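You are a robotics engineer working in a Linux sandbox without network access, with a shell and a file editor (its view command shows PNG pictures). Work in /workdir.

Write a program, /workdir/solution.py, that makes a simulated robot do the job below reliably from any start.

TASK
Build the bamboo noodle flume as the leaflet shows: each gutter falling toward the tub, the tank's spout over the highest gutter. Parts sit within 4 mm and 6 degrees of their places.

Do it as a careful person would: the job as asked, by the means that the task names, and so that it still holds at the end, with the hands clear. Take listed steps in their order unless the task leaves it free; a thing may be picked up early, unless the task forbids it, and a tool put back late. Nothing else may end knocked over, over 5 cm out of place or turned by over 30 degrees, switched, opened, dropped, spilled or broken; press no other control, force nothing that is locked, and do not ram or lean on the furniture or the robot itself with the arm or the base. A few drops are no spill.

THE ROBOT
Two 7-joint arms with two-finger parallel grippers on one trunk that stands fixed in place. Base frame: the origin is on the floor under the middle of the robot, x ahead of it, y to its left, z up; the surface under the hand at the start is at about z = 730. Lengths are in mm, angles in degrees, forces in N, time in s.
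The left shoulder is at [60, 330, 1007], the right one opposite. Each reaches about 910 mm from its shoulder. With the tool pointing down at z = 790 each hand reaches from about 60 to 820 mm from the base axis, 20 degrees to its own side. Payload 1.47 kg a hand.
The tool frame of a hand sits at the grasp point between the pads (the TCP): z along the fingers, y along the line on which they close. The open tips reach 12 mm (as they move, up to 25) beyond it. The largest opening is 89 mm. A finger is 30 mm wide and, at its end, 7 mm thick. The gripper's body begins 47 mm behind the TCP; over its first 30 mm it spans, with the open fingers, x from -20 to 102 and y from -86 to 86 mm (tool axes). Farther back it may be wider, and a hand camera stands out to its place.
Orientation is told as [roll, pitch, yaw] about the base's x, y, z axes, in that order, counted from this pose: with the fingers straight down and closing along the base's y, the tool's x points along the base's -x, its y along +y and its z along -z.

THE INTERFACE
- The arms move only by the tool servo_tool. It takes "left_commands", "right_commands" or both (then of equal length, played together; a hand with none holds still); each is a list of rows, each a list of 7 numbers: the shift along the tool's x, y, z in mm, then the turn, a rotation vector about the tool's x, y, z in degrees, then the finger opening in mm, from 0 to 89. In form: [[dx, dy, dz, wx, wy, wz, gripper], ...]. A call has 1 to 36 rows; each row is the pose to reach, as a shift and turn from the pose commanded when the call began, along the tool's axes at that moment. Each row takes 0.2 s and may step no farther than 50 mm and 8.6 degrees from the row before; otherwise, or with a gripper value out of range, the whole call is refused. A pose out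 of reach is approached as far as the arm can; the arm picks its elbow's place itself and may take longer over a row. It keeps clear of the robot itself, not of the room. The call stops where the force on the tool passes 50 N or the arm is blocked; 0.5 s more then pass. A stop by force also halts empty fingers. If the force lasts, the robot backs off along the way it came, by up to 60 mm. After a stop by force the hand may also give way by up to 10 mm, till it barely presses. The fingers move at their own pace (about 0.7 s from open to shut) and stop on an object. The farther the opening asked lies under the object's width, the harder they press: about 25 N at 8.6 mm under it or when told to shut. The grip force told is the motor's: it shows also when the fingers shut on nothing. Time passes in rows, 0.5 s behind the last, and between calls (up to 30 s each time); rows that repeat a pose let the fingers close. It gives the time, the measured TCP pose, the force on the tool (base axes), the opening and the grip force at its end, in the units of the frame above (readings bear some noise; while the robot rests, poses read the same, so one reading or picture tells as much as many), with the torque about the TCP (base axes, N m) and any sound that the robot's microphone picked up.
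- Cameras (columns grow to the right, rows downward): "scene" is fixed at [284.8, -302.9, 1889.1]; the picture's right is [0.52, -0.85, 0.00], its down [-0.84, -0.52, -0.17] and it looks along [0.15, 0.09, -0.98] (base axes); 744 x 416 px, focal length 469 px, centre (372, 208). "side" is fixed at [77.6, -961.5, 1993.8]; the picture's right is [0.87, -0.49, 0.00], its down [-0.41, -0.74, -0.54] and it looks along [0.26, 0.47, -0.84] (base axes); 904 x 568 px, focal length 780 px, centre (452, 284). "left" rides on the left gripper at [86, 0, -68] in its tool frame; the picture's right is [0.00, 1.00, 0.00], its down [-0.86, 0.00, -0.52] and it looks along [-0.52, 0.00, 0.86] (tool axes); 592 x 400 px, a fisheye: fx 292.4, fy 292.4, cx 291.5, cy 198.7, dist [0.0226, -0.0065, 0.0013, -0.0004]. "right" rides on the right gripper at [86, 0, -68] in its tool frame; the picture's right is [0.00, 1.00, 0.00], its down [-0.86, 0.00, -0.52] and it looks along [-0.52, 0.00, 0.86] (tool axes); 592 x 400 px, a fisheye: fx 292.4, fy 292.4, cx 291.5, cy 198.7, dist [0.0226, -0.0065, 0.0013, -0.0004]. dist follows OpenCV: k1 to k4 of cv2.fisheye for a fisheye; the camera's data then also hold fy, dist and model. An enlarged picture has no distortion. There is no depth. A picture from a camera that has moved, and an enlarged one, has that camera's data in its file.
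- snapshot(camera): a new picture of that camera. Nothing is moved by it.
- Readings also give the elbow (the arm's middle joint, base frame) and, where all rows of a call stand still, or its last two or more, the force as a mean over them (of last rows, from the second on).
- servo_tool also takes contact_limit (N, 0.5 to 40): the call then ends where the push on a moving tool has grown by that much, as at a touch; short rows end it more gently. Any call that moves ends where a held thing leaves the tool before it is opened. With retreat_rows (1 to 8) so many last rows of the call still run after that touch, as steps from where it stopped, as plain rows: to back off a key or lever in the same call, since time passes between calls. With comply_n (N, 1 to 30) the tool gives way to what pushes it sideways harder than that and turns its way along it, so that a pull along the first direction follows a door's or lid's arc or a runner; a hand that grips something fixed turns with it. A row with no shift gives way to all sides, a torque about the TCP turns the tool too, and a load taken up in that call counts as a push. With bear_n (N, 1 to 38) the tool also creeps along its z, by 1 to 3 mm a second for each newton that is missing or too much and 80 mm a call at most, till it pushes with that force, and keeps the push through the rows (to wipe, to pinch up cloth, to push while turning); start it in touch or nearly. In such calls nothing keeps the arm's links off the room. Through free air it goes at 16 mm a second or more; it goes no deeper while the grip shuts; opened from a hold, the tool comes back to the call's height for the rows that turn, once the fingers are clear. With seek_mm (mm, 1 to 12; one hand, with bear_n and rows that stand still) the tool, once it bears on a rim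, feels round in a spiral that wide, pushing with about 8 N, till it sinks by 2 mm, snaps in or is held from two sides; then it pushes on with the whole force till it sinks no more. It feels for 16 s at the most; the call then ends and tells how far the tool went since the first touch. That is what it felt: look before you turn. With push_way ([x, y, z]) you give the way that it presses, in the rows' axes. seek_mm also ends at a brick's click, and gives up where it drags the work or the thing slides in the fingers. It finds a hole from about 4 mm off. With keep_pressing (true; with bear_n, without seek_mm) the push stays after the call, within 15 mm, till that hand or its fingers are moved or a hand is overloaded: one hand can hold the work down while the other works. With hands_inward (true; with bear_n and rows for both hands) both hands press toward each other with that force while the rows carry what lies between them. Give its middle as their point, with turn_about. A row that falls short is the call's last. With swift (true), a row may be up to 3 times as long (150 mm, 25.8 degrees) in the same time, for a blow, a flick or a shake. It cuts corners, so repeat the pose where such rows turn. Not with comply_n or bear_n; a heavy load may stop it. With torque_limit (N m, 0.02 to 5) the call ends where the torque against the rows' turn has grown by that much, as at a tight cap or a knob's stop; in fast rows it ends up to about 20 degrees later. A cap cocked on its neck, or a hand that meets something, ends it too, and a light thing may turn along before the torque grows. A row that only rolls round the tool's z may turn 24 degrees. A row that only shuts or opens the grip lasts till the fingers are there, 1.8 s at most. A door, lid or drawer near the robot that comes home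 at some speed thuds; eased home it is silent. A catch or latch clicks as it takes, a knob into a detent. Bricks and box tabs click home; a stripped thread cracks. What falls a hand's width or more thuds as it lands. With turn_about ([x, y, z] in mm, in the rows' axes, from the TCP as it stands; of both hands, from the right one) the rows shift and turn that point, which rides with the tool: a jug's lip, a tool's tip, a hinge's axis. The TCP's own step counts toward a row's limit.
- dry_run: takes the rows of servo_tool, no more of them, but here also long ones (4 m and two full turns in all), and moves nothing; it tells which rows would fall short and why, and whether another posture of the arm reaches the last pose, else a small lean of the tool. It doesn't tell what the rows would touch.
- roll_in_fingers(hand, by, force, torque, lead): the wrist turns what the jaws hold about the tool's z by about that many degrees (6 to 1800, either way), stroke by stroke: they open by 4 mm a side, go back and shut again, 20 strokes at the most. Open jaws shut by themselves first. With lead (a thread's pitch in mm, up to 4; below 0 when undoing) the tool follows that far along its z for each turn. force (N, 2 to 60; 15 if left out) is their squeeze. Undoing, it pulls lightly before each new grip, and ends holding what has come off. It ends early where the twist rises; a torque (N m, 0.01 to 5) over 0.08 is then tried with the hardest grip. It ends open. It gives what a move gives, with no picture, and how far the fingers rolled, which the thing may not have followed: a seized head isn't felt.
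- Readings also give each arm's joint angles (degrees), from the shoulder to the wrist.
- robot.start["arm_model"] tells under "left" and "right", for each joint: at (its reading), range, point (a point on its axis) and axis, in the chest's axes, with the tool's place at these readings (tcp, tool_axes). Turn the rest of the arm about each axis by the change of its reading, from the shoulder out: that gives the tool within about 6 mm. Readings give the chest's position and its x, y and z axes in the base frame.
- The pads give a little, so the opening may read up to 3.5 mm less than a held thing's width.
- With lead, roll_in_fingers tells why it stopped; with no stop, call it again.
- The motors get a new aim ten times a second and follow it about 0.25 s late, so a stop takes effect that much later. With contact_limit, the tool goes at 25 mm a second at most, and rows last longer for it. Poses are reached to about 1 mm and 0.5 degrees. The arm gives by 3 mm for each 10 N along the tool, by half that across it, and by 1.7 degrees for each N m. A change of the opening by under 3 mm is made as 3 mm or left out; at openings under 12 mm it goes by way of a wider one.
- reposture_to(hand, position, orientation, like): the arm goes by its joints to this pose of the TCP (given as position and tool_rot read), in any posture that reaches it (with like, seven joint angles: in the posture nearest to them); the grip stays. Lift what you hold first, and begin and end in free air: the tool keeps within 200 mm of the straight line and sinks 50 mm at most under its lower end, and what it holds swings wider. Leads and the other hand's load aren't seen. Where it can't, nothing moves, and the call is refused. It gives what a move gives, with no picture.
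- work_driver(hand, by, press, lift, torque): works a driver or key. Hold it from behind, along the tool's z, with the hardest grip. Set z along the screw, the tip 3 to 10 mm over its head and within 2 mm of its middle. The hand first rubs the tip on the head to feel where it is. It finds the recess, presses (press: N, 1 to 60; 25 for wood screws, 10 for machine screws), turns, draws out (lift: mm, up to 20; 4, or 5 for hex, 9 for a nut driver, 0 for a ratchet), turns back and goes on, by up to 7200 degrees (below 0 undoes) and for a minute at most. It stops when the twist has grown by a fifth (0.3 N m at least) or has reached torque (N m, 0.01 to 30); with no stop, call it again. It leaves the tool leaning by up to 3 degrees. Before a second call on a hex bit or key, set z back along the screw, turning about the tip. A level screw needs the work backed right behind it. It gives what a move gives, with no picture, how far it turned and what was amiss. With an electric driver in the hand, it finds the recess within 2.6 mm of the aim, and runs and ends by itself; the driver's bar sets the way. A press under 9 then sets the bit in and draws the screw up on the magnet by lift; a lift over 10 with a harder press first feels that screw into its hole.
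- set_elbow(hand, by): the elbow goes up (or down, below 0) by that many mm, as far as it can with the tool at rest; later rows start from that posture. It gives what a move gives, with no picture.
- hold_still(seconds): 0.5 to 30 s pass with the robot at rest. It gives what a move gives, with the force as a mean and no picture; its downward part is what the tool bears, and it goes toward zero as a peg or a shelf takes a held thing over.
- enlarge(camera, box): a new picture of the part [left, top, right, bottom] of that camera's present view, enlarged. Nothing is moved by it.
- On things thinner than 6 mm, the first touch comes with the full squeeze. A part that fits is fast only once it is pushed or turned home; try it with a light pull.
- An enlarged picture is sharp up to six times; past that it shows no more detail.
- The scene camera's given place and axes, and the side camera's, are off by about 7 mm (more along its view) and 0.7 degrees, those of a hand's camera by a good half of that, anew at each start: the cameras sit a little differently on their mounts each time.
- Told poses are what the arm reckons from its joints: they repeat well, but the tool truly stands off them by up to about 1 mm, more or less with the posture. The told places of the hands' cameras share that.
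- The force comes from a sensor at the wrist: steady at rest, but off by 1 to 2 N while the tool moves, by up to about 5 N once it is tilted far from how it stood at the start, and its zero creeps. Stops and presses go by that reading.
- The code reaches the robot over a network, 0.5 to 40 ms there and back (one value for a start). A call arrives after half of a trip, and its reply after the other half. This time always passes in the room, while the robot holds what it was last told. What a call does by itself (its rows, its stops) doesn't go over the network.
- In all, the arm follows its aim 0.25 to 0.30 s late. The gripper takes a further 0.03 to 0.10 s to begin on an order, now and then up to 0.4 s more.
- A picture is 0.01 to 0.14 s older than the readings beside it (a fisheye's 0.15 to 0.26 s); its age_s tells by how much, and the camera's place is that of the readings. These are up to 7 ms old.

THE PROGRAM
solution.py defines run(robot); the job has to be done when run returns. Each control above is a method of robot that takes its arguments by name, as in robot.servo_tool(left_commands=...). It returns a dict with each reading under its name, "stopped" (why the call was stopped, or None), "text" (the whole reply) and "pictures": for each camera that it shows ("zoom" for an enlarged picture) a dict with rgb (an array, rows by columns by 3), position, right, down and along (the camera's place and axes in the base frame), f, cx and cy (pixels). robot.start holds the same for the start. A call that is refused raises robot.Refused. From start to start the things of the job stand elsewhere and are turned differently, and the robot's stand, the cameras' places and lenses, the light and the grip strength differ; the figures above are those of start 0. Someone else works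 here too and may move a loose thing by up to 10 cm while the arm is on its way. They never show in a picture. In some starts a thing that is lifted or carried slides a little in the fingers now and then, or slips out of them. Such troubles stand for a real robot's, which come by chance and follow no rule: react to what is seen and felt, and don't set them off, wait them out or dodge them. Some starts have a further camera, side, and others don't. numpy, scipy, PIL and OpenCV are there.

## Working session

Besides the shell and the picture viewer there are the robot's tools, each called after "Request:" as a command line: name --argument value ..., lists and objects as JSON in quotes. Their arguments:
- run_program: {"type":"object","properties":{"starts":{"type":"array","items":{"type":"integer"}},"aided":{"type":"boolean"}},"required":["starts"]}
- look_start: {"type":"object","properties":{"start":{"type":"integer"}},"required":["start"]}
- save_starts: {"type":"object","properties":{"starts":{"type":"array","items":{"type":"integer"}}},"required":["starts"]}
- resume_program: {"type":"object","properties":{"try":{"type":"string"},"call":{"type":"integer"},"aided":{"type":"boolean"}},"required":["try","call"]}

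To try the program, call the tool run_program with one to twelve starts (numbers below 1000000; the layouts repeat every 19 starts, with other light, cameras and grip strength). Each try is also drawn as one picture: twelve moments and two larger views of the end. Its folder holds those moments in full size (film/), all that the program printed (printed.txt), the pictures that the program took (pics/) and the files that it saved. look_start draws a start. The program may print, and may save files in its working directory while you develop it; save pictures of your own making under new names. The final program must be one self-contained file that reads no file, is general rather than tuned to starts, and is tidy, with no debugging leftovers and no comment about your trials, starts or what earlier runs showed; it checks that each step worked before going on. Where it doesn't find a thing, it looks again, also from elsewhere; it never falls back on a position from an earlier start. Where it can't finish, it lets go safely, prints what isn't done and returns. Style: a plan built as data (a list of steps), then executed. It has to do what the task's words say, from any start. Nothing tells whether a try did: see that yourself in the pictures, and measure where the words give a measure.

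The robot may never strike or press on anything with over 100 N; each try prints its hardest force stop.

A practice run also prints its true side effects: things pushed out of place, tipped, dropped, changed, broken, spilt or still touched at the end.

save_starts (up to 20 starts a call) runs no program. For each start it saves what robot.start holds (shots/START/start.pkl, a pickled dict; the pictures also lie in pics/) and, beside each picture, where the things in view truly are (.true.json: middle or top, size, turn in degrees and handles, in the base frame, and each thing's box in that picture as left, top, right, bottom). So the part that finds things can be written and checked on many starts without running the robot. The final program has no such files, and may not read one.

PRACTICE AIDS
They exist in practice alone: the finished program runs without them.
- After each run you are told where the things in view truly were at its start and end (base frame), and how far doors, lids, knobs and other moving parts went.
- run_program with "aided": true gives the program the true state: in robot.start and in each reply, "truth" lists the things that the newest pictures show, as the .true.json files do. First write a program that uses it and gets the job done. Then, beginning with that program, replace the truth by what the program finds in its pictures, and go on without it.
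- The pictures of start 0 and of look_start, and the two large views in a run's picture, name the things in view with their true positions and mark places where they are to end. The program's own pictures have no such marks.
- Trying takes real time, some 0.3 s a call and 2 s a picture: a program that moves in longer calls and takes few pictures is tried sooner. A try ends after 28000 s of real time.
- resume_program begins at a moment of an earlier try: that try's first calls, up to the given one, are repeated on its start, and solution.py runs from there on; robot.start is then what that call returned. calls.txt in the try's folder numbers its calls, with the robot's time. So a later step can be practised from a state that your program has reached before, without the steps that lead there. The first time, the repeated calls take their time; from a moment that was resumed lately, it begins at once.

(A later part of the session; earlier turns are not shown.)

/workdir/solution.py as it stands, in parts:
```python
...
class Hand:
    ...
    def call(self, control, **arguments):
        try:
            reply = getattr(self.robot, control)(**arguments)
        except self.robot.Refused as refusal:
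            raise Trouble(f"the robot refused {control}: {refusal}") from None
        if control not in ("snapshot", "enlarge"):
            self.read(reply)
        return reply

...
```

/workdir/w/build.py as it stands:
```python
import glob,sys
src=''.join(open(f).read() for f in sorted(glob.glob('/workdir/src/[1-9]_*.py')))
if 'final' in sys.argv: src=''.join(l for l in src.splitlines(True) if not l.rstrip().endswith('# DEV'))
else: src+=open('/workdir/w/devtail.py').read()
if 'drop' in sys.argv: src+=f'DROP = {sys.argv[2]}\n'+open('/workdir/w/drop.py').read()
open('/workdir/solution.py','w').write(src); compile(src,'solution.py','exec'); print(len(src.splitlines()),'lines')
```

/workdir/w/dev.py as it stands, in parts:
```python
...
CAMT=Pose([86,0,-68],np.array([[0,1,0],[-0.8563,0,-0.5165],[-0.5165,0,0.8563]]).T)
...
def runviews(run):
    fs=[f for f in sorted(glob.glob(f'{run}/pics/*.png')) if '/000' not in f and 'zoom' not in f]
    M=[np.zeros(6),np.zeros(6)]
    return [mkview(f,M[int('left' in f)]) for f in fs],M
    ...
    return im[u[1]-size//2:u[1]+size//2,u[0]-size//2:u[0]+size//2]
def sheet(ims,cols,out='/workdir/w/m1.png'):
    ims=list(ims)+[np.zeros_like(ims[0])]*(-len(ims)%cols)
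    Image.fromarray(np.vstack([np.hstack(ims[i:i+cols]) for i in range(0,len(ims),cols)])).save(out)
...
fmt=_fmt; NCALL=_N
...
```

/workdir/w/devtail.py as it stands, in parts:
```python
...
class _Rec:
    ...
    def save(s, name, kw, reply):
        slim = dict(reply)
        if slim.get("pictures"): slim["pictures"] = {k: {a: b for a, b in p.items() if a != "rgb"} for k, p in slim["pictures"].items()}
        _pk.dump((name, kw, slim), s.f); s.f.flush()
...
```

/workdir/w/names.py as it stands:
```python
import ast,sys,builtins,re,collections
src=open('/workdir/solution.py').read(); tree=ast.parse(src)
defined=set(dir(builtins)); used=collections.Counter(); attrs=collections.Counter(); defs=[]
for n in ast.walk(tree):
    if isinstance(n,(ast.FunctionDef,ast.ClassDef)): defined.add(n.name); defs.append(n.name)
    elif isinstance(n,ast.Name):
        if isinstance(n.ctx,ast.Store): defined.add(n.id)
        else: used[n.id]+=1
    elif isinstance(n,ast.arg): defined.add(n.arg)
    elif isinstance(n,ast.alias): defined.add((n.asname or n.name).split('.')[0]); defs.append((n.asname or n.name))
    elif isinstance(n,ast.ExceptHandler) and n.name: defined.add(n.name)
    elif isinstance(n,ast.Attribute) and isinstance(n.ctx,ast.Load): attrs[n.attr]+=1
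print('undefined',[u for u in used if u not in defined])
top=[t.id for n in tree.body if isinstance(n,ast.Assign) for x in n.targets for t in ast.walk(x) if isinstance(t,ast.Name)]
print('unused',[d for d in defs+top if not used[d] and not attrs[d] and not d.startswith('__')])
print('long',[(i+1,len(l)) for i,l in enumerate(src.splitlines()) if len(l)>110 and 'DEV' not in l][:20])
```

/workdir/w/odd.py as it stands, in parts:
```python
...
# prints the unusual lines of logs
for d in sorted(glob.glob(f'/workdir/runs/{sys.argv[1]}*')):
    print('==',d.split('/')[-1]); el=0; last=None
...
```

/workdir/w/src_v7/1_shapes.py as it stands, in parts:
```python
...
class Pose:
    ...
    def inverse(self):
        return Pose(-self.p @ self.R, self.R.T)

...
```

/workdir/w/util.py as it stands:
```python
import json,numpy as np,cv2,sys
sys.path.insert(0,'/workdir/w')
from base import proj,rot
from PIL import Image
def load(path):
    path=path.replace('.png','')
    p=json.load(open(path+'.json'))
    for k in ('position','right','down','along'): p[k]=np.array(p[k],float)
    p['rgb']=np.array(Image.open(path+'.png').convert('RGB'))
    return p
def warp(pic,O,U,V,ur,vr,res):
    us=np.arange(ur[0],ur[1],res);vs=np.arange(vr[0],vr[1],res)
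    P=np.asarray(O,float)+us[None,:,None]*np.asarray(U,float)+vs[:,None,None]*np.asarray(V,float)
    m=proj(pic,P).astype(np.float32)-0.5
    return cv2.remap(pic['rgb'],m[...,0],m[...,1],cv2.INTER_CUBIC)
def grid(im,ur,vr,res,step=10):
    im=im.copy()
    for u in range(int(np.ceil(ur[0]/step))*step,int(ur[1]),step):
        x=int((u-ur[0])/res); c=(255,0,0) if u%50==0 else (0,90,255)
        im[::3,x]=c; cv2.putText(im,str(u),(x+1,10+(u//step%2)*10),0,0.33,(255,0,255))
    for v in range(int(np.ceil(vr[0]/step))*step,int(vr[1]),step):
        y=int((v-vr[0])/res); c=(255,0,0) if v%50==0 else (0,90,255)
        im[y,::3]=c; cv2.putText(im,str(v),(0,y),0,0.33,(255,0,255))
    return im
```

View /workdir/runs/023_start85/film.png

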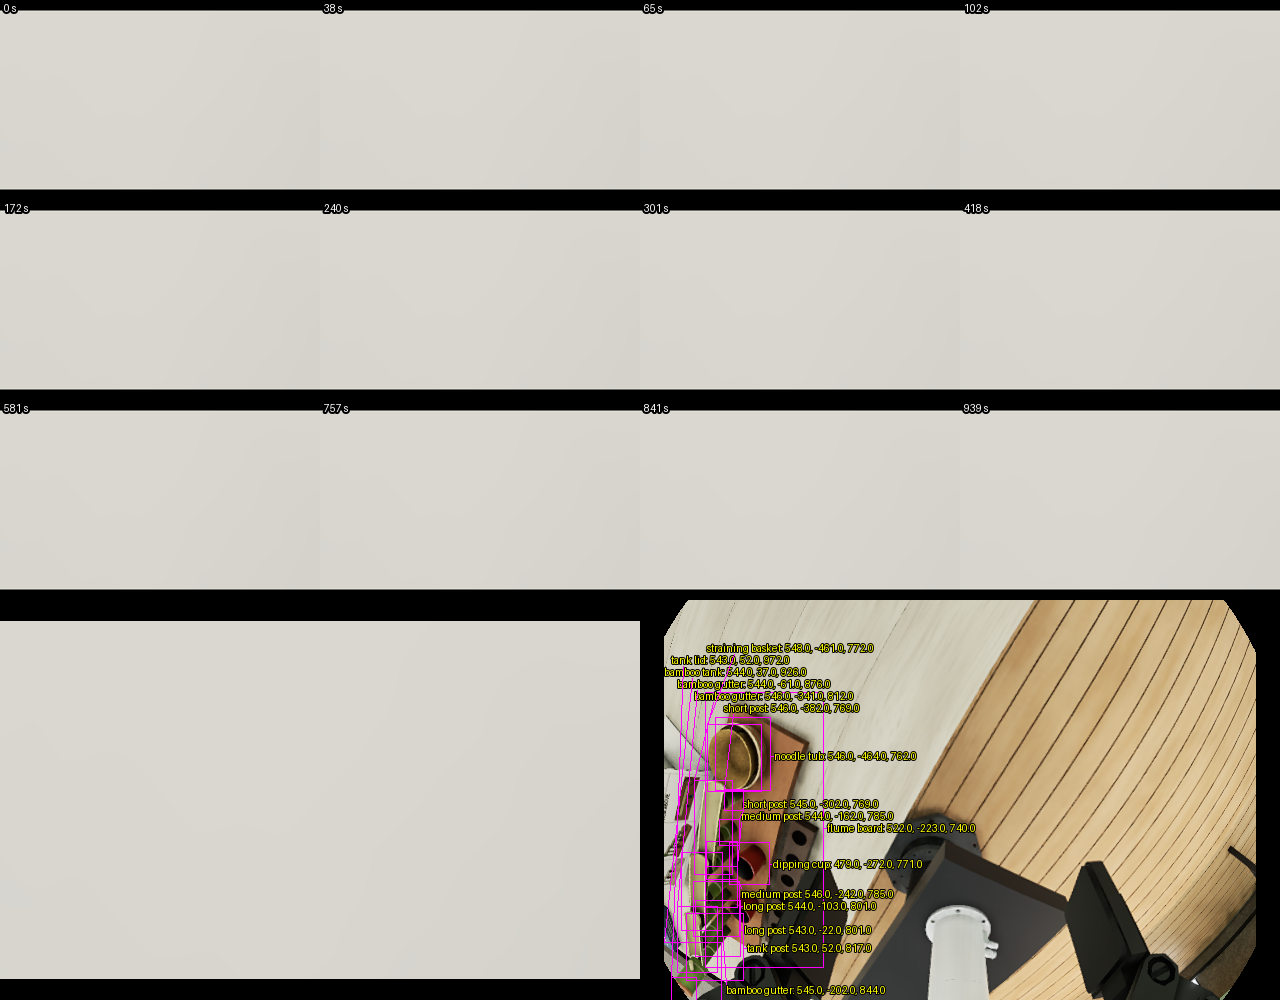

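```bash
cd /workdir; cat > w/endv.py <<'E'
import sys,glob,os,numpy as np,cv2
from PIL import Image
rows=[]
for d in sorted(glob.glob(f'/workdir/runs/{sys.argv[1]}*')):
    fs=sorted([f for f in glob.glob(d+'/pics/*.png') if not os.path.basename(f).startswith('000')],key=lambda f:int(os.path.basename(f).split('_')[0]))
    if len(fs)<40: continue
    def red(f):
        a=np.array(Image.open(f).convert('RGB')).astype(float)+10
        return ((a[...,0]/a[...,1]>2.0)&(a[...,1]/a[...,2]<1.3)).mean()
    whole=[f for f in fs[-26:] if 'zoom' not in f]; zoom=[f for f in fs[-26:] if 'zoom' in f]
    pick=[max(whole,key=red)]+sorted(sorted(zoom,key=red)[-2:])
    ims=[]
    for f,W in zip(pick,(444,200,200)):
        im=np.array(Image.open(f).convert('RGB')); k=min(W/im.shape[1],300/im.shape[0]); im=cv2.resize(im,None,fx=k,fy=k,interpolation=cv2.INTER_AREA)[:300,:W]
        ims.append(np.pad(im,((0,300-im.shape[0]),(0,W-im.shape[1]),(0,0))))
    im=np.ascontiguousarray(np.hstack(ims)); cv2.putText(im,os.path.basename(d),(450,290),0,0.6,(255,255,0),1,cv2.LINE_AA); rows.append(im)
rows+=[np.zeros_like(rows[0])]*(len(rows)%2)
Image.fromarray(np.vstack([np.hstack(rows[i:i+2]) for i in range(0,len(rows),2)])).save('/workdir/w/m1.png')
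E
python3 w/endv.py 023; python3 w/build.py final; python3 w/names.py
```

```text
2017 lines
undefined []
unused ['run']
long []
```

View /workdir/w/m1.png

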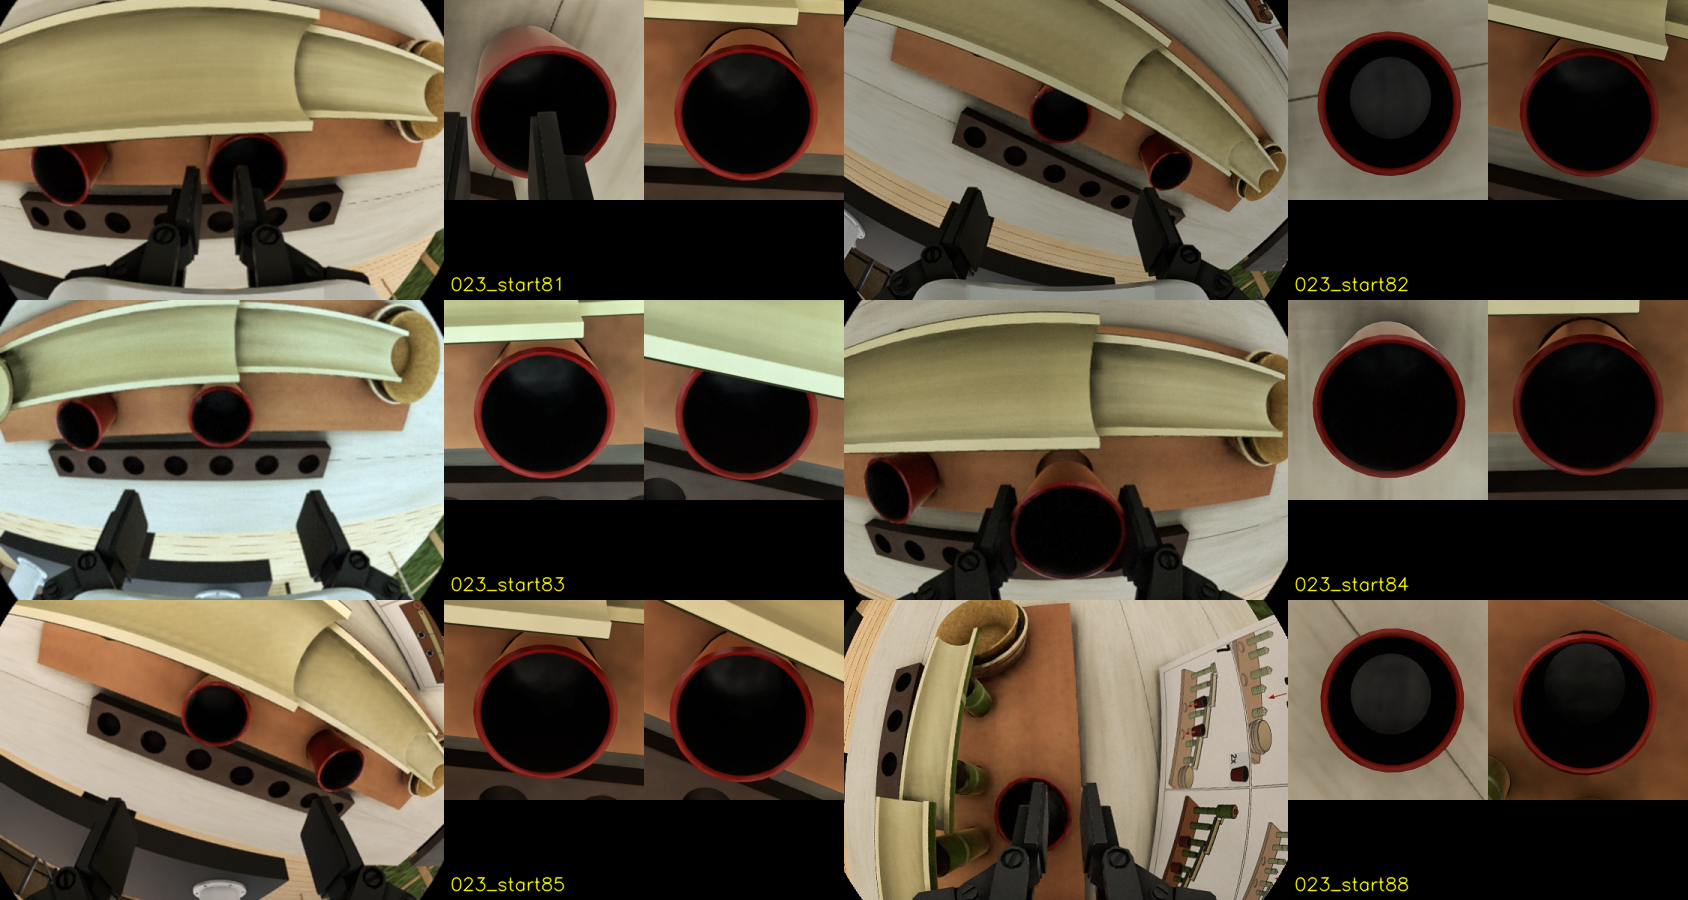

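Request:
run_program --starts '[86,87,89,90,91,92]'

```text
start 86: the program ran to its end; ended at 936 s after 714 calls; force stops 0; side effects: none; picture: runs/024_start86/film.png
truly, at the start (base frame, mm): flume board middle [529.0, -311.0, 740.0], turned -89.0 degrees; tank post middle [394.0, -116.0, 817.0], turned -91.0 degrees; long post middle [390.0, -396.0, 801.0], turned -91.0 degrees; long post middle [392.0, -228.0, 801.0], turned -91.0 degrees; medium post middle [727.0, -496.0, 778.0], turned -150.0 degrees; medium post middle [391.0, -284.0, 785.0], turned -91.0 degrees; short post middle [398.0, 144.0, 762.0], turned -115.0 degrees; short post middle [668.0, -485.0, 762.0], turned 174.0 degrees; bamboo gutter middle [347.0, -32.0, 752.0], turned -13.0 degrees; bamboo gutter middle [320.0, -355.0, 752.0], turned -88.0 degrees; bamboo gutter middle [306.0, -620.0, 752.0], turned -99.0 degrees; bamboo tank middle [504.0, 72.0, 770.0], turned -147.0 degrees; tank lid middle [537.0, 194.0, 743.0], turned -41.0 degrees; noodle tub middle [564.0, -771.0, 749.0], turned -134.0 degrees; straining basket middle [406.0, -687.0, 752.0], turned -89.0 degrees; dipping cup middle [354.0, 54.0, 758.0], turned -99.0 degrees
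truly, at the end (base frame, mm): flume board middle [529.0, -311.0, 740.0], turned -89.0 degrees; tank post middle [549.0, -36.0, 817.0], turned -90.0 degrees; long post middle [551.0, -190.0, 801.0], turned -60.0 degrees; long post middle [550.0, -110.0, 801.0], turned -110.0 degrees; medium post middle [553.0, -331.0, 785.0], turned -38.0 degrees; medium post middle [551.0, -250.0, 785.0], turned -90.0 degrees; short post middle [553.0, -390.0, 769.0], turned -94.0 degrees; short post middle [554.0, -470.0, 769.0], turned -175.0 degrees; bamboo gutter middle [552.0, -289.0, 844.0], turned -89.0 degrees; bamboo gutter middle [550.0, -149.0, 876.0], turned -90.0 degrees; bamboo gutter middle [554.0, -429.0, 812.0], turned -90.0 degrees; bamboo tank middle [549.0, -51.0, 926.0], turned -89.0 degrees; tank lid middle [549.0, -35.0, 972.0], turned -60.0 degrees; noodle tub middle [554.0, -551.0, 762.0], turned -114.0 degrees; straining basket middle [556.0, -553.0, 772.0], turned -69.0 degrees; dipping cup middle [486.0, -221.0, 771.0], turned 121.0 degrees
The flume is built.

start 87: the program ran to its end; ended at 956 s after 703 calls; force stops 0; side effects: none; picture: runs/024_start87/film.png
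truly, at the start (base frame, mm): flume board middle [537.0, -200.0, 740.0], turned -90.0 degrees; tank post middle [410.0, 35.0, 817.0], turned -91.0 degrees; long post middle [407.0, -245.0, 801.0], turned -91.0 degrees; long post middle [409.0, -77.0, 801.0], turned -91.0 degrees; medium post middle [406.0, -301.0, 785.0], turned -91.0 degrees; medium post middle [269.0, -227.0, 778.0], turned -22.0 degrees; short post middle [713.0, 23.0, 762.0], turned -177.0 degrees; short post middle [407.0, -189.0, 769.0], turned -91.0 degrees; bamboo gutter middle [311.0, 4.0, 752.0], turned -76.0 degrees; bamboo gutter middle [340.0, -219.0, 752.0], turned -91.0 degrees; bamboo gutter middle [305.0, -439.0, 752.0], turned 84.0 degrees; bamboo tank middle [718.0, 153.0, 770.0], turned 29.0 degrees; tank lid middle [419.0, 220.0, 743.0], turned 54.0 degrees; noodle tub middle [725.0, -572.0, 749.0], turned -137.0 degrees; straining basket middle [387.0, -609.0, 752.0], turned -105.0 degrees; dipping cup middle [547.0, 173.0, 758.0], turned -28.0 degrees
truly, at the end (base frame, mm): flume board middle [537.0, -200.0, 740.0], turned -90.0 degrees; tank post middle [560.0, 75.0, 817.0], turned -81.0 degrees; long post middle [560.0, -80.0, 801.0], turned -71.0 degrees; long post middle [559.0, 1.0, 801.0], turned -101.0 degrees; medium post middle [560.0, -139.0, 785.0], turned 39.0 degrees; medium post middle [561.0, -219.0, 785.0], turned -45.0 degrees; short post middle [560.0, -279.0, 769.0], turned -137.0 degrees; short post middle [561.0, -360.0, 769.0], turned 169.0 degrees; bamboo gutter middle [560.0, -319.0, 812.0], turned -90.0 degrees; bamboo gutter middle [560.0, -38.0, 876.0], turned -90.0 degrees; bamboo gutter middle [561.0, -179.0, 844.0], turned -90.0 degrees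; bamboo tank middle [560.0, 59.0, 926.0], turned -90.0 degrees; tank lid middle [560.0, 75.0, 972.0], turned 44.0 degrees; noodle tub middle [561.0, -439.0, 762.0], turned -107.0 degrees; straining basket middle [561.0, -440.0, 772.0], turned -74.0 degrees; dipping cup middle [493.0, -249.0, 771.0], turned -65.0 degrees
The flume is built.

start 89: the program ran to its end; ended at 955 s after 703 calls; force stops 0; side effects: none; picture: runs/024_start89/film.png
truly, at the start (base frame, mm): flume board middle [690.0, -234.0, 740.0], turned -90.0 degrees; tank post middle [559.0, -98.0, 817.0], turned -89.0 degrees; long post middle [563.0, -378.0, 801.0], turned -89.0 degrees; long post middle [561.0, -210.0, 801.0], turned -89.0 degrees; medium post middle [564.0, -434.0, 785.0], turned -89.0 degrees; medium post middle [823.0, -223.0, 778.0], turned -83.0 degrees; short post middle [688.0, 133.0, 762.0], turned -7.0 degrees; short post middle [562.0, -322.0, 769.0], turned -89.0 degrees; bamboo gutter middle [448.0, -44.0, 752.0], turned -94.0 degrees; bamboo gutter middle [464.0, -227.0, 752.0], turned -103.0 degrees; bamboo gutter middle [439.0, -440.0, 752.0], turned -90.0 degrees; bamboo tank middle [485.0, 171.0, 770.0], turned 166.0 degrees; tank lid middle [603.0, 169.0, 743.0], turned 172.0 degrees; noodle tub middle [768.0, -670.0, 749.0], turned -176.0 degrees; straining basket middle [568.0, -628.0, 752.0], turned 67.0 degrees; dipping cup middle [538.0, -1.0, 758.0], turned -45.0 degrees
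truly, at the end (base frame, mm): flume board middle [691.0, -234.0, 740.0], turned -90.0 degrees; tank post middle [713.0, 41.0, 817.0], turned -69.0 degrees; long post middle [713.0, -113.0, 801.0], turned -9.0 degrees; long post middle [713.0, -33.0, 801.0], turned -9.0 degrees; medium post middle [714.0, -173.0, 785.0], turned -9.0 degrees; medium post middle [714.0, -253.0, 785.0], turned -112.0 degrees; short post middle [714.0, -393.0, 769.0], turned -106.0 degrees; short post middle [713.0, -313.0, 769.0], turned 31.0 degrees; bamboo gutter middle [714.0, -352.0, 812.0], turned -90.0 degrees; bamboo gutter middle [713.0, -213.0, 844.0], turned -90.0 degrees; bamboo gutter middle [713.0, -73.0, 876.0], turned -90.0 degrees; bamboo tank middle [714.0, 27.0, 926.0], turned -89.0 degrees; tank lid middle [714.0, 41.0, 972.0], turned -136.0 degrees; noodle tub middle [714.0, -474.0, 762.0], turned 157.0 degrees; straining basket middle [715.0, -475.0, 772.0], turned 96.0 degrees; dipping cup middle [647.0, -144.0, 771.0], turned -90.0 degrees
The flume is built.

start 90: the program ran to its end; ended at 1263 s after 910 calls; force stops 0; side effects: none; picture: runs/024_start90/film.png
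truly, at the start (base frame, mm): flume board middle [588.0, -94.0, 740.0], turned -90.0 degrees; tank post middle [447.0, 102.0, 817.0], turned -87.0 degrees; long post middle [462.0, -178.0, 801.0], turned -87.0 degrees; long post middle [453.0, -10.0, 801.0], turned -87.0 degrees; medium post middle [443.0, -604.0, 778.0], turned 49.0 degrees; medium post middle [710.0, 76.0, 778.0], turned 144.0 degrees; short post middle [450.0, 46.0, 769.0], turned -87.0 degrees; short post middle [459.0, -122.0, 769.0], turned -87.0 degrees; bamboo gutter middle [367.0, 152.0, 752.0], turned -89.0 degrees; bamboo gutter middle [363.0, -75.0, 752.0], turned -100.0 degrees; bamboo gutter middle [354.0, -342.0, 752.0], turned -89.0 degrees; bamboo tank middle [525.0, 338.0, 770.0], turned 90.0 degrees; tank lid middle [544.0, 436.0, 743.0], turned 113.0 degrees; noodle tub middle [818.0, -524.0, 749.0], turned 60.0 degrees; straining basket middle [623.0, -527.0, 752.0], turned 176.0 degrees; dipping cup middle [448.0, 211.0, 758.0], turned -93.0 degrees
truly, at the end (base frame, mm): flume board middle [588.0, -94.0, 740.0], turned -90.0 degrees; tank post middle [613.0, 181.0, 817.0], turned -67.0 degrees; long post middle [612.0, 27.0, 801.0], turned -67.0 degrees; long post middle [613.0, 107.0, 801.0], turned -107.0 degrees; medium post middle [611.0, -32.0, 785.0], turned 108.0 degrees; medium post middle [610.0, -113.0, 785.0], turned 124.0 degrees; short post middle [610.0, -173.0, 769.0], turned -99.0 degrees; short post middle [610.0, -252.0, 769.0], turned -38.0 degrees; bamboo gutter middle [611.0, -212.0, 812.0], turned -90.0 degrees; bamboo gutter middle [611.0, -72.0, 844.0], turned -90.0 degrees; bamboo gutter middle [613.0, 67.0, 876.0], turned -91.0 degrees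; bamboo tank middle [613.0, 167.0, 926.0], turned -91.0 degrees; tank lid middle [613.0, 182.0, 972.0], turned 92.0 degrees; noodle tub middle [610.0, -333.0, 762.0], turned 30.0 degrees; straining basket middle [609.0, -334.0, 772.0], turned -175.0 degrees; dipping cup middle [545.0, -3.0, 771.0], turned -155.0 degrees
second cup: the cup doesn't go into its place
The flume is built.

start 91: the program ran to its end; ended at 1031 s after 778 calls; force stops 0; side effects: none; picture: runs/024_start91/film.png
truly, at the start (base frame, mm): flume board middle [637.0, -300.0, 740.0], turned -90.0 degrees; tank post middle [514.0, -124.0, 817.0], turned -92.0 degrees; long post middle [502.0, -404.0, 801.0], turned -92.0 degrees; long post middle [509.0, -236.0, 801.0], turned -92.0 degrees; medium post middle [745.0, -299.0, 778.0], turned -88.0 degrees; medium post middle [371.0, -346.0, 778.0], turned 88.0 degrees; short post middle [635.0, 124.0, 762.0], turned 64.0 degrees; short post middle [505.0, -348.0, 769.0], turned -92.0 degrees; bamboo gutter middle [417.0, -114.0, 752.0], turned -86.0 degrees; bamboo gutter middle [435.0, -318.0, 752.0], turned -91.0 degrees; bamboo gutter middle [411.0, -529.0, 752.0], turned -93.0 degrees; bamboo tank middle [716.0, 119.0, 770.0], turned 124.0 degrees; tank lid middle [517.0, 54.0, 743.0], turned -107.0 degrees; noodle tub middle [629.0, -702.0, 749.0], turned 148.0 degrees; straining basket middle [445.0, -757.0, 752.0], turned 17.0 degrees; dipping cup middle [417.0, 58.0, 758.0], turned 179.0 degrees
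truly, at the end (base frame, mm): flume board middle [637.0, -300.0, 740.0], turned -90.0 degrees; tank post middle [660.0, -25.0, 817.0], turned -82.0 degrees; long post middle [660.0, -179.0, 801.0], turned -72.0 degrees; long post middle [661.0, -98.0, 801.0], turned -52.0 degrees; medium post middle [660.0, -239.0, 785.0], turned -15.0 degrees; medium post middle [661.0, -319.0, 785.0], turned 86.0 degrees; short post middle [660.0, -459.0, 769.0], turned 113.0 degrees; short post middle [660.0, -379.0, 769.0], turned -152.0 degrees; bamboo gutter middle [661.0, -278.0, 844.0], turned -90.0 degrees; bamboo gutter middle [661.0, -137.0, 876.0], turned -90.0 degrees; bamboo gutter middle [660.0, -418.0, 812.0], turned -90.0 degrees; bamboo tank middle [659.0, -41.0, 926.0], turned -90.0 degrees; tank lid middle [660.0, -26.0, 972.0], turned -118.0 degrees; noodle tub middle [659.0, -540.0, 762.0], turned 158.0 degrees; straining basket middle [660.0, -540.0, 772.0], turned 48.0 degrees; dipping cup middle [593.0, -209.0, 771.0], turned 113.0 degrees
basket: the basket wasn't where it had been
second cup: the cup has slid to the fingertips
The flume is built.

start 92: the program ran to its end; ended at 1083 s after 803 calls; force stops 0; side effects: none; picture: runs/024_start92/film.png
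truly, at the start (base frame, mm): flume board middle [587.0, -150.0, 740.0], turned -90.0 degrees; tank post middle [449.0, 4.0, 817.0], turned -93.0 degrees; long post middle [435.0, -276.0, 801.0], turned -93.0 degrees; long post middle [444.0, -108.0, 801.0], turned -93.0 degrees; medium post middle [433.0, -332.0, 785.0], turned -93.0 degrees; medium post middle [466.0, 96.0, 778.0], turned -7.0 degrees; short post middle [446.0, -52.0, 769.0], turned -93.0 degrees; short post middle [702.0, -307.0, 762.0], turned 24.0 degrees; bamboo gutter middle [369.0, 41.0, 752.0], turned -90.0 degrees; bamboo gutter middle [349.0, -156.0, 752.0], turned -93.0 degrees; bamboo gutter middle [360.0, -371.0, 752.0], turned -93.0 degrees; bamboo tank middle [658.0, 262.0, 770.0], turned -55.0 degrees; tank lid middle [426.0, 219.0, 743.0], turned -60.0 degrees; noodle tub middle [670.0, -646.0, 749.0], turned -174.0 degrees; straining basket middle [476.0, -577.0, 752.0], turned 125.0 degrees; dipping cup middle [518.0, 226.0, 758.0], turned 149.0 degrees
truly, at the end (base frame, mm): flume board middle [587.0, -150.0, 740.0], turned -90.0 degrees; tank post middle [611.0, 125.0, 817.0], turned -73.0 degrees; long post middle [611.0, -29.0, 801.0], turned -122.0 degrees; long post middle [610.0, 52.0, 801.0], turned -103.0 degrees; medium post middle [610.0, -169.0, 785.0], turned -73.0 degrees; medium post middle [611.0, -89.0, 785.0], turned 14.0 degrees; short post middle [611.0, -310.0, 769.0], turned 137.0 degrees; short post middle [610.0, -229.0, 769.0], turned 62.0 degrees; bamboo gutter middle [610.0, -269.0, 812.0], turned -90.0 degrees; bamboo gutter middle [610.0, -128.0, 844.0], turned -90.0 degrees; bamboo gutter middle [610.0, 12.0, 876.0], turned -90.0 degrees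; bamboo tank middle [610.0, 110.0, 926.0], turned -90.0 degrees; tank lid middle [611.0, 125.0, 972.0], turned -60.0 degrees; noodle tub middle [609.0, -391.0, 762.0], turned -163.0 degrees; straining basket middle [611.0, -392.0, 772.0], turned 155.0 degrees; dipping cup middle [543.0, -60.0, 771.0], turned 109.0 degrees
post 7: no tank post was seen where a hand could take it
The flume is built.
```

```bash
cd /workdir; cp solution.py w/final_v1.py; sed -i 's/fs\[-26:\]/fs[-20:]/g' w/endv.py; python3 w/endv.py 024
```

```text
(no output)
```

View /workdir/w/m1.png

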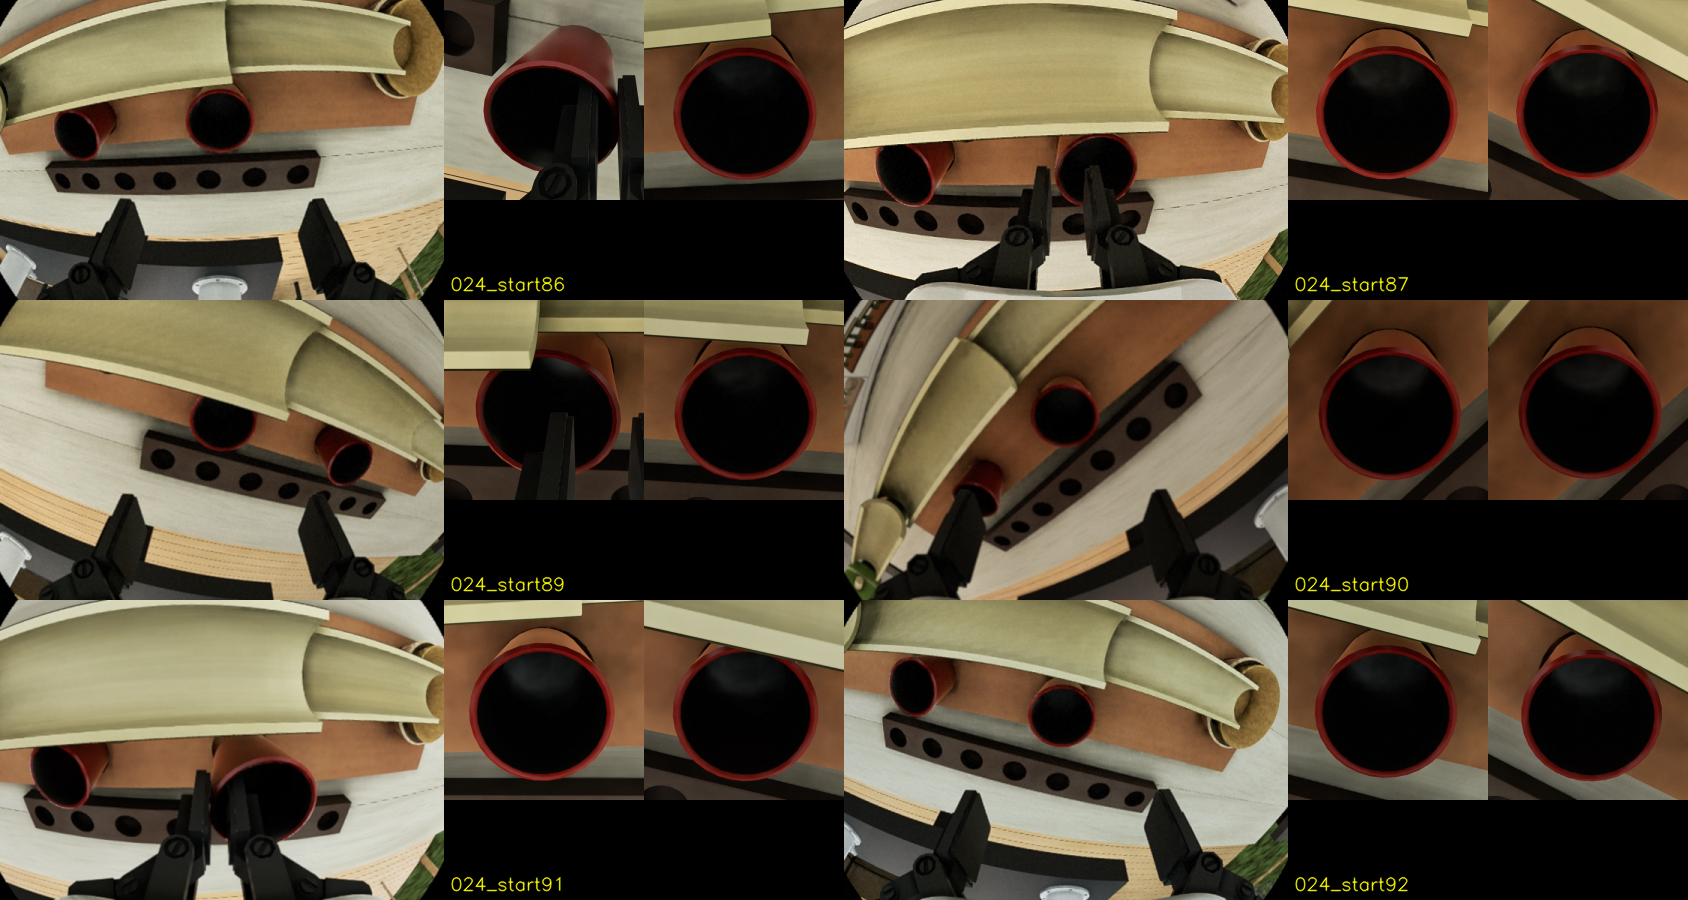

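```bash
cd /workdir; python3 w/build.py
```

```text
2075 lines
```

Request:
run_program --starts '[90,92]' --aided true

```text
start 90: the program ran to its end; ended at 1061 s after 764 calls; force stops 0; side effects: none; picture: runs/025_start90/film.png
truly, at the start (base frame, mm): flume board middle [588.0, -94.0, 740.0], turned -90.0 degrees; tank post middle [447.0, 102.0, 817.0], turned -87.0 degrees; long post middle [462.0, -178.0, 801.0], turned -87.0 degrees; long post middle [453.0, -10.0, 801.0], turned -87.0 degrees; medium post middle [443.0, -604.0, 778.0], turned 49.0 degrees; medium post middle [710.0, 76.0, 778.0], turned 144.0 degrees; short post middle [450.0, 46.0, 769.0], turned -87.0 degrees; short post middle [459.0, -122.0, 769.0], turned -87.0 degrees; bamboo gutter middle [367.0, 152.0, 752.0], turned -89.0 degrees; bamboo gutter middle [363.0, -75.0, 752.0], turned -100.0 degrees; bamboo gutter middle [354.0, -342.0, 752.0], turned -89.0 degrees; bamboo tank middle [525.0, 338.0, 770.0], turned 90.0 degrees; tank lid middle [544.0, 436.0, 743.0], turned 113.0 degrees; noodle tub middle [818.0, -524.0, 749.0], turned 60.0 degrees; straining basket middle [623.0, -527.0, 752.0], turned 176.0 degrees; dipping cup middle [448.0, 211.0, 758.0], turned -93.0 degrees
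truly, at the end (base frame, mm): flume board middle [588.0, -94.0, 740.0], turned -90.0 degrees; tank post middle [612.0, 182.0, 817.0], turned -68.0 degrees; long post middle [612.0, 27.0, 801.0], turned -68.0 degrees; long post middle [612.0, 107.0, 801.0], turned -108.0 degrees; medium post middle [610.0, -112.0, 785.0], turned 106.0 degrees; medium post middle [611.0, -32.0, 785.0], turned -145.0 degrees; short post middle [610.0, -173.0, 769.0], turned -98.0 degrees; short post middle [610.0, -253.0, 769.0], turned -38.0 degrees; bamboo gutter middle [610.0, -212.0, 812.0], turned -90.0 degrees; bamboo gutter middle [611.0, -72.0, 844.0], turned -91.0 degrees; bamboo gutter middle [612.0, 68.0, 876.0], turned -90.0 degrees; bamboo tank middle [613.0, 167.0, 926.0], turned -91.0 degrees; tank lid middle [614.0, 181.0, 972.0], turned 93.0 degrees; noodle tub middle [610.0, -334.0, 762.0], turned 31.0 degrees; straining basket middle [610.0, -335.0, 772.0], turned -175.0 degrees; dipping cup middle [546.0, -3.0, 771.0], turned -166.0 degrees
post 4: the medium post slipped out of the fingers
The flume is built.

start 92: the program ran to its end; ended at 1041 s after 777 calls; force stops 0; side effects: none; picture: runs/025_start92/film.png
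truly, at the start (base frame, mm): flume board middle [587.0, -150.0, 740.0], turned -90.0 degrees; tank post middle [449.0, 4.0, 817.0], turned -93.0 degrees; long post middle [435.0, -276.0, 801.0], turned -93.0 degrees; long post middle [444.0, -108.0, 801.0], turned -93.0 degrees; medium post middle [433.0, -332.0, 785.0], turned -93.0 degrees; medium post middle [466.0, 96.0, 778.0], turned -7.0 degrees; short post middle [446.0, -52.0, 769.0], turned -93.0 degrees; short post middle [702.0, -307.0, 762.0], turned 24.0 degrees; bamboo gutter middle [369.0, 41.0, 752.0], turned -90.0 degrees; bamboo gutter middle [349.0, -156.0, 752.0], turned -93.0 degrees; bamboo gutter middle [360.0, -371.0, 752.0], turned -93.0 degrees; bamboo tank middle [658.0, 262.0, 770.0], turned -55.0 degrees; tank lid middle [426.0, 219.0, 743.0], turned -60.0 degrees; noodle tub middle [670.0, -646.0, 749.0], turned -174.0 degrees; straining basket middle [476.0, -577.0, 752.0], turned 125.0 degrees; dipping cup middle [518.0, 226.0, 758.0], turned 149.0 degrees
truly, at the end (base frame, mm): flume board middle [587.0, -150.0, 740.0], turned -90.0 degrees; tank post middle [609.0, 126.0, 817.0], turned -73.0 degrees; long post middle [610.0, -29.0, 801.0], turned -123.0 degrees; long post middle [609.0, 51.0, 801.0], turned -103.0 degrees; medium post middle [610.0, -169.0, 785.0], turned -73.0 degrees; medium post middle [610.0, -88.0, 785.0], turned 55.0 degrees; short post middle [610.0, -309.0, 769.0], turned -53.0 degrees; short post middle [610.0, -228.0, 769.0], turned 94.0 degrees; bamboo gutter middle [610.0, -268.0, 812.0], turned -90.0 degrees; bamboo gutter middle [610.0, -128.0, 844.0], turned -90.0 degrees; bamboo gutter middle [610.0, 11.0, 876.0], turned -90.0 degrees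; bamboo tank middle [610.0, 110.0, 926.0], turned -90.0 degrees; tank lid middle [611.0, 125.0, 972.0], turned -60.0 degrees; noodle tub middle [609.0, -389.0, 762.0], turned -145.0 degrees; straining basket middle [610.0, -390.0, 772.0], turned 154.0 degrees; dipping cup middle [543.0, -59.0, 771.0], turned 99.0 degrees
post 4: the medium post slipped out of the fingers
The flume is built.
```

```bash
cd /workdir; cp w/final_v1.py solution.py; cat > w/sh.py <<'E'
import sys,glob,os,numpy as np,cv2,json
from PIL import Image
# usage: sh.py run from to cols scale [step] (indices into the picture list)
d=f'/workdir/runs/{sys.argv[1]}'; a,b,cols=map(int,sys.argv[2:5]); s=float(sys.argv[5]); st=int(sys.argv[6]) if len(sys.argv)>6 else 1
fs=sorted([f for f in glob.glob(d+'/pics/*.png') if not os.path.basename(f).startswith('000')],key=lambda f:int(os.path.basename(f).split('_')[0]))
calls=[l.split()[0] for l in open(d+'/calls.txt') if l.split()[-1] in('snapshot','enlarge')]
print(len(fs),len(calls)); ims=[]; W,H=int(592*s),int(400*s)
for i in list(range(len(fs)))[a:b or None:st]:
    im=np.array(Image.open(fs[i]).convert('RGB')); k=min(W/im.shape[1],H/im.shape[0]); im=cv2.resize(im,None,fx=k,fy=k,interpolation=cv2.INTER_AREA)[:H,:W]
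    im=np.ascontiguousarray(np.pad(im,((0,H-im.shape[0]),(0,W-im.shape[1]),(0,0)))); cv2.putText(im,f'{i} c{calls[i]}',(3,14),0,0.45,(255,255,0),1,cv2.LINE_AA); ims.append(im)
ims+=[np.zeros_like(ims[0])]*(-len(ims)%cols)
Image.fromarray(np.vstack([np.hstack(ims[i:i+cols]) for i in range(0,len(ims),cols)])).save('/workdir/w/m1.png')
E
python3 w/sh.py 024_start90 -92 -36 8 0.34
```

```text
245 245
```

View /workdir/w/m1.png

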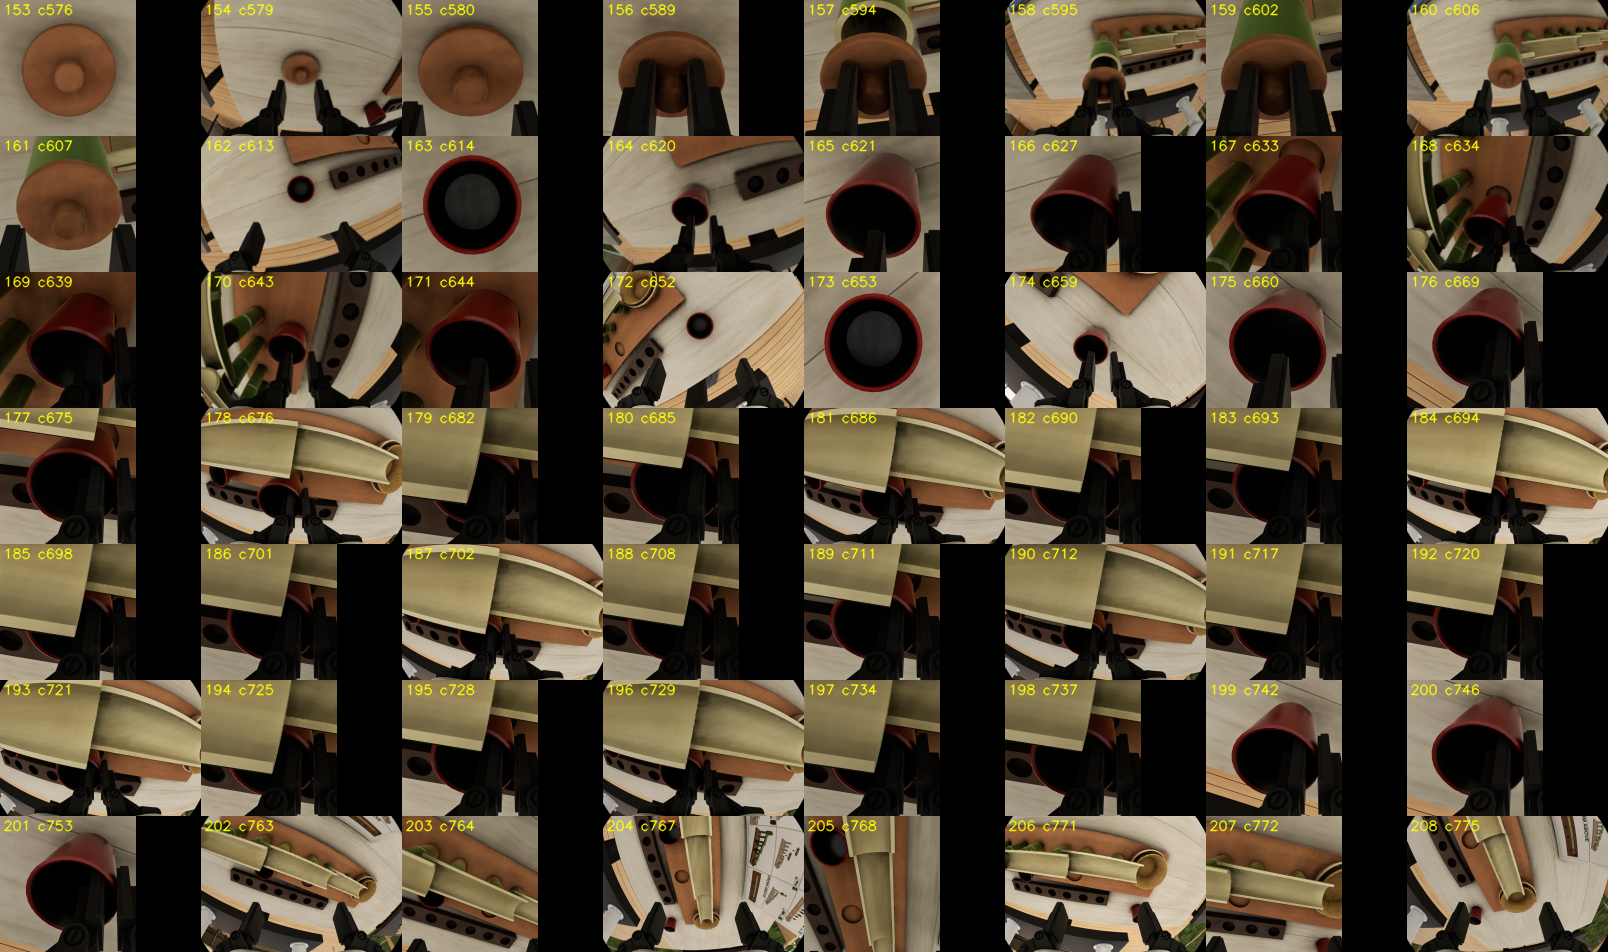

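```bash
cd /workdir/w; cat > t23.py <<'E'
from dev import *
d='/workdir/runs/024_start90'
fs=sorted([f for f in glob.glob(d+'/pics/*.png') if not os.path.basename(f).startswith('000')],key=lambda f:int(os.path.basename(f).split('_')[0]))
for i in range(174,202):
    p=load(fs[i]); cam=Pose(p['position'],np.transpose([p[k] for k in ('right','down','along')])); T=cam*CAMT.inverse()
    print(i,os.path.basename(fs[i]),T.p.round(1),fmt(T))
E
python3 t23.py; sed -n 674,700p ../runs/024_start90/calls.txt | tr '\n' ';'; python3 sh.py 024_start90 176 184 4 0.7
```

```text
174 710_right.png [ 447.  -408.4  836.8] (447,-408,837 h40 l10 r6)
175 711_zoom.png [ 447.  -408.4  836.8] (447,-408,837 h40 l10 r6)
176 721_zoom.png [ 446.2 -407.2  815.4] (446,-407,815 h40 l10 r5)
177 727_zoom.png [ 546.6 -166.   844.6] (547,-166,845 h9 l10 r4)
178 728_right.png [ 546.6 -166.   844.6] (547,-166,845 h9 l10 r4)
179 734_zoom.png [ 545.3 -166.9  807. ] (545,-167,807 h9 l9 r4)
180 737_zoom.png [ 544.7 -166.9  820.6] (545,-167,821 h9 l9 r4)
181 738_right.png [ 544.7 -166.9  820.6] (545,-167,821 h9 l9 r4)
182 742_zoom.png [ 543.6 -165.8  812.8] (544,-166,813 h10 l7 r4)
183 745_zoom.png [ 543.4 -165.7  822. ] (543,-166,822 h10 l7 r4)
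184 746_right.png [ 543.4 -165.7  822. ] (543,-166,822 h10 l7 r4)
185 750_zoom.png [ 544.9 -165.4  812.7] (545,-165,813 h11 l7 r5)
186 753_zoom.png [ 545.2 -165.9  820.9] (545,-166,821 h11 l7 r5)
187 754_right.png [ 545.2 -165.9  820.9] (545,-166,821 h11 l7 r5)
188 760_zoom.png [ 540.1 -164.4  813.4] (540,-164,813 h11 l6 r5)
189 763_zoom.png [ 539.9 -164.8  820.6] (540,-165,821 h11 l6 r5)
190 764_right.png [ 539.9 -164.8  820.5] (540,-165,820 h11 l6 r5)
191 770_zoom.png [ 542.9 -163.8  812.9] (543,-164,813 h11 l6 r6)
192 773_zoom.png [ 542.4 -163.9  820.2] (542,-164,820 h11 l6 r6)
193 774_right.png [ 542.4 -163.9  820.3] (542,-164,820 h11 l6 r6)
194 778_zoom.png [ 543.3 -166.3  812.1] (543,-166,812 h11 l5 r5)
195 781_zoom.png [ 542.7 -166.1  820. ] (543,-166,820 h11 l5 r5)
196 782_right.png [ 542.7 -166.1  820. ] (543,-166,820 h11 l5 r5)
197 787_zoom.png [ 543.  -166.1  812.2] (543,-166,812 h10 l5 r5)
198 790_zoom.png [ 542.6 -166.   820.2] (543,-166,820 h10 l5 r5)
199 795_zoom.png [ 435.7 -408.8  820.9] (436,-409,821 h21 l5 r5)
200 799_zoom.png [ 438.3 -410.   800.7] (438,-410,801 h20 l9 r4)
201 806_zoom.png [ 438.8 -410.3  793.9] (439,-410,794 h20 l9 r4)
674 938.3 s hold_still;675 938.3 s enlarge;676 938.4 s snapshot;677 940.0 s servo_tool;678 940.8 s servo_tool;679 941.5 s servo_tool;680 944.1 s servo_tool;681 945.2 s hold_still;682 945.2 s enlarge;683 946.5 s servo_tool;684 947.6 s hold_still;685 947.6 s enlarge;686 948.8 s snapshot;687 950.0 s servo_tool;688 951.7 s servo_tool;689 952.7 s hold_still;690 952.7 s enlarge;691 954.3 s servo_tool;692 955.3 s hold_still;693 955.4 s enlarge;694 956.6 s snapshot;695 957.6 s servo_tool;696 959.2 s servo_tool;697 960.3 s hold_still;698 960.3 s enlarge;699 961.6 s servo_tool;700 962.7 s hold_still;245 245
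```

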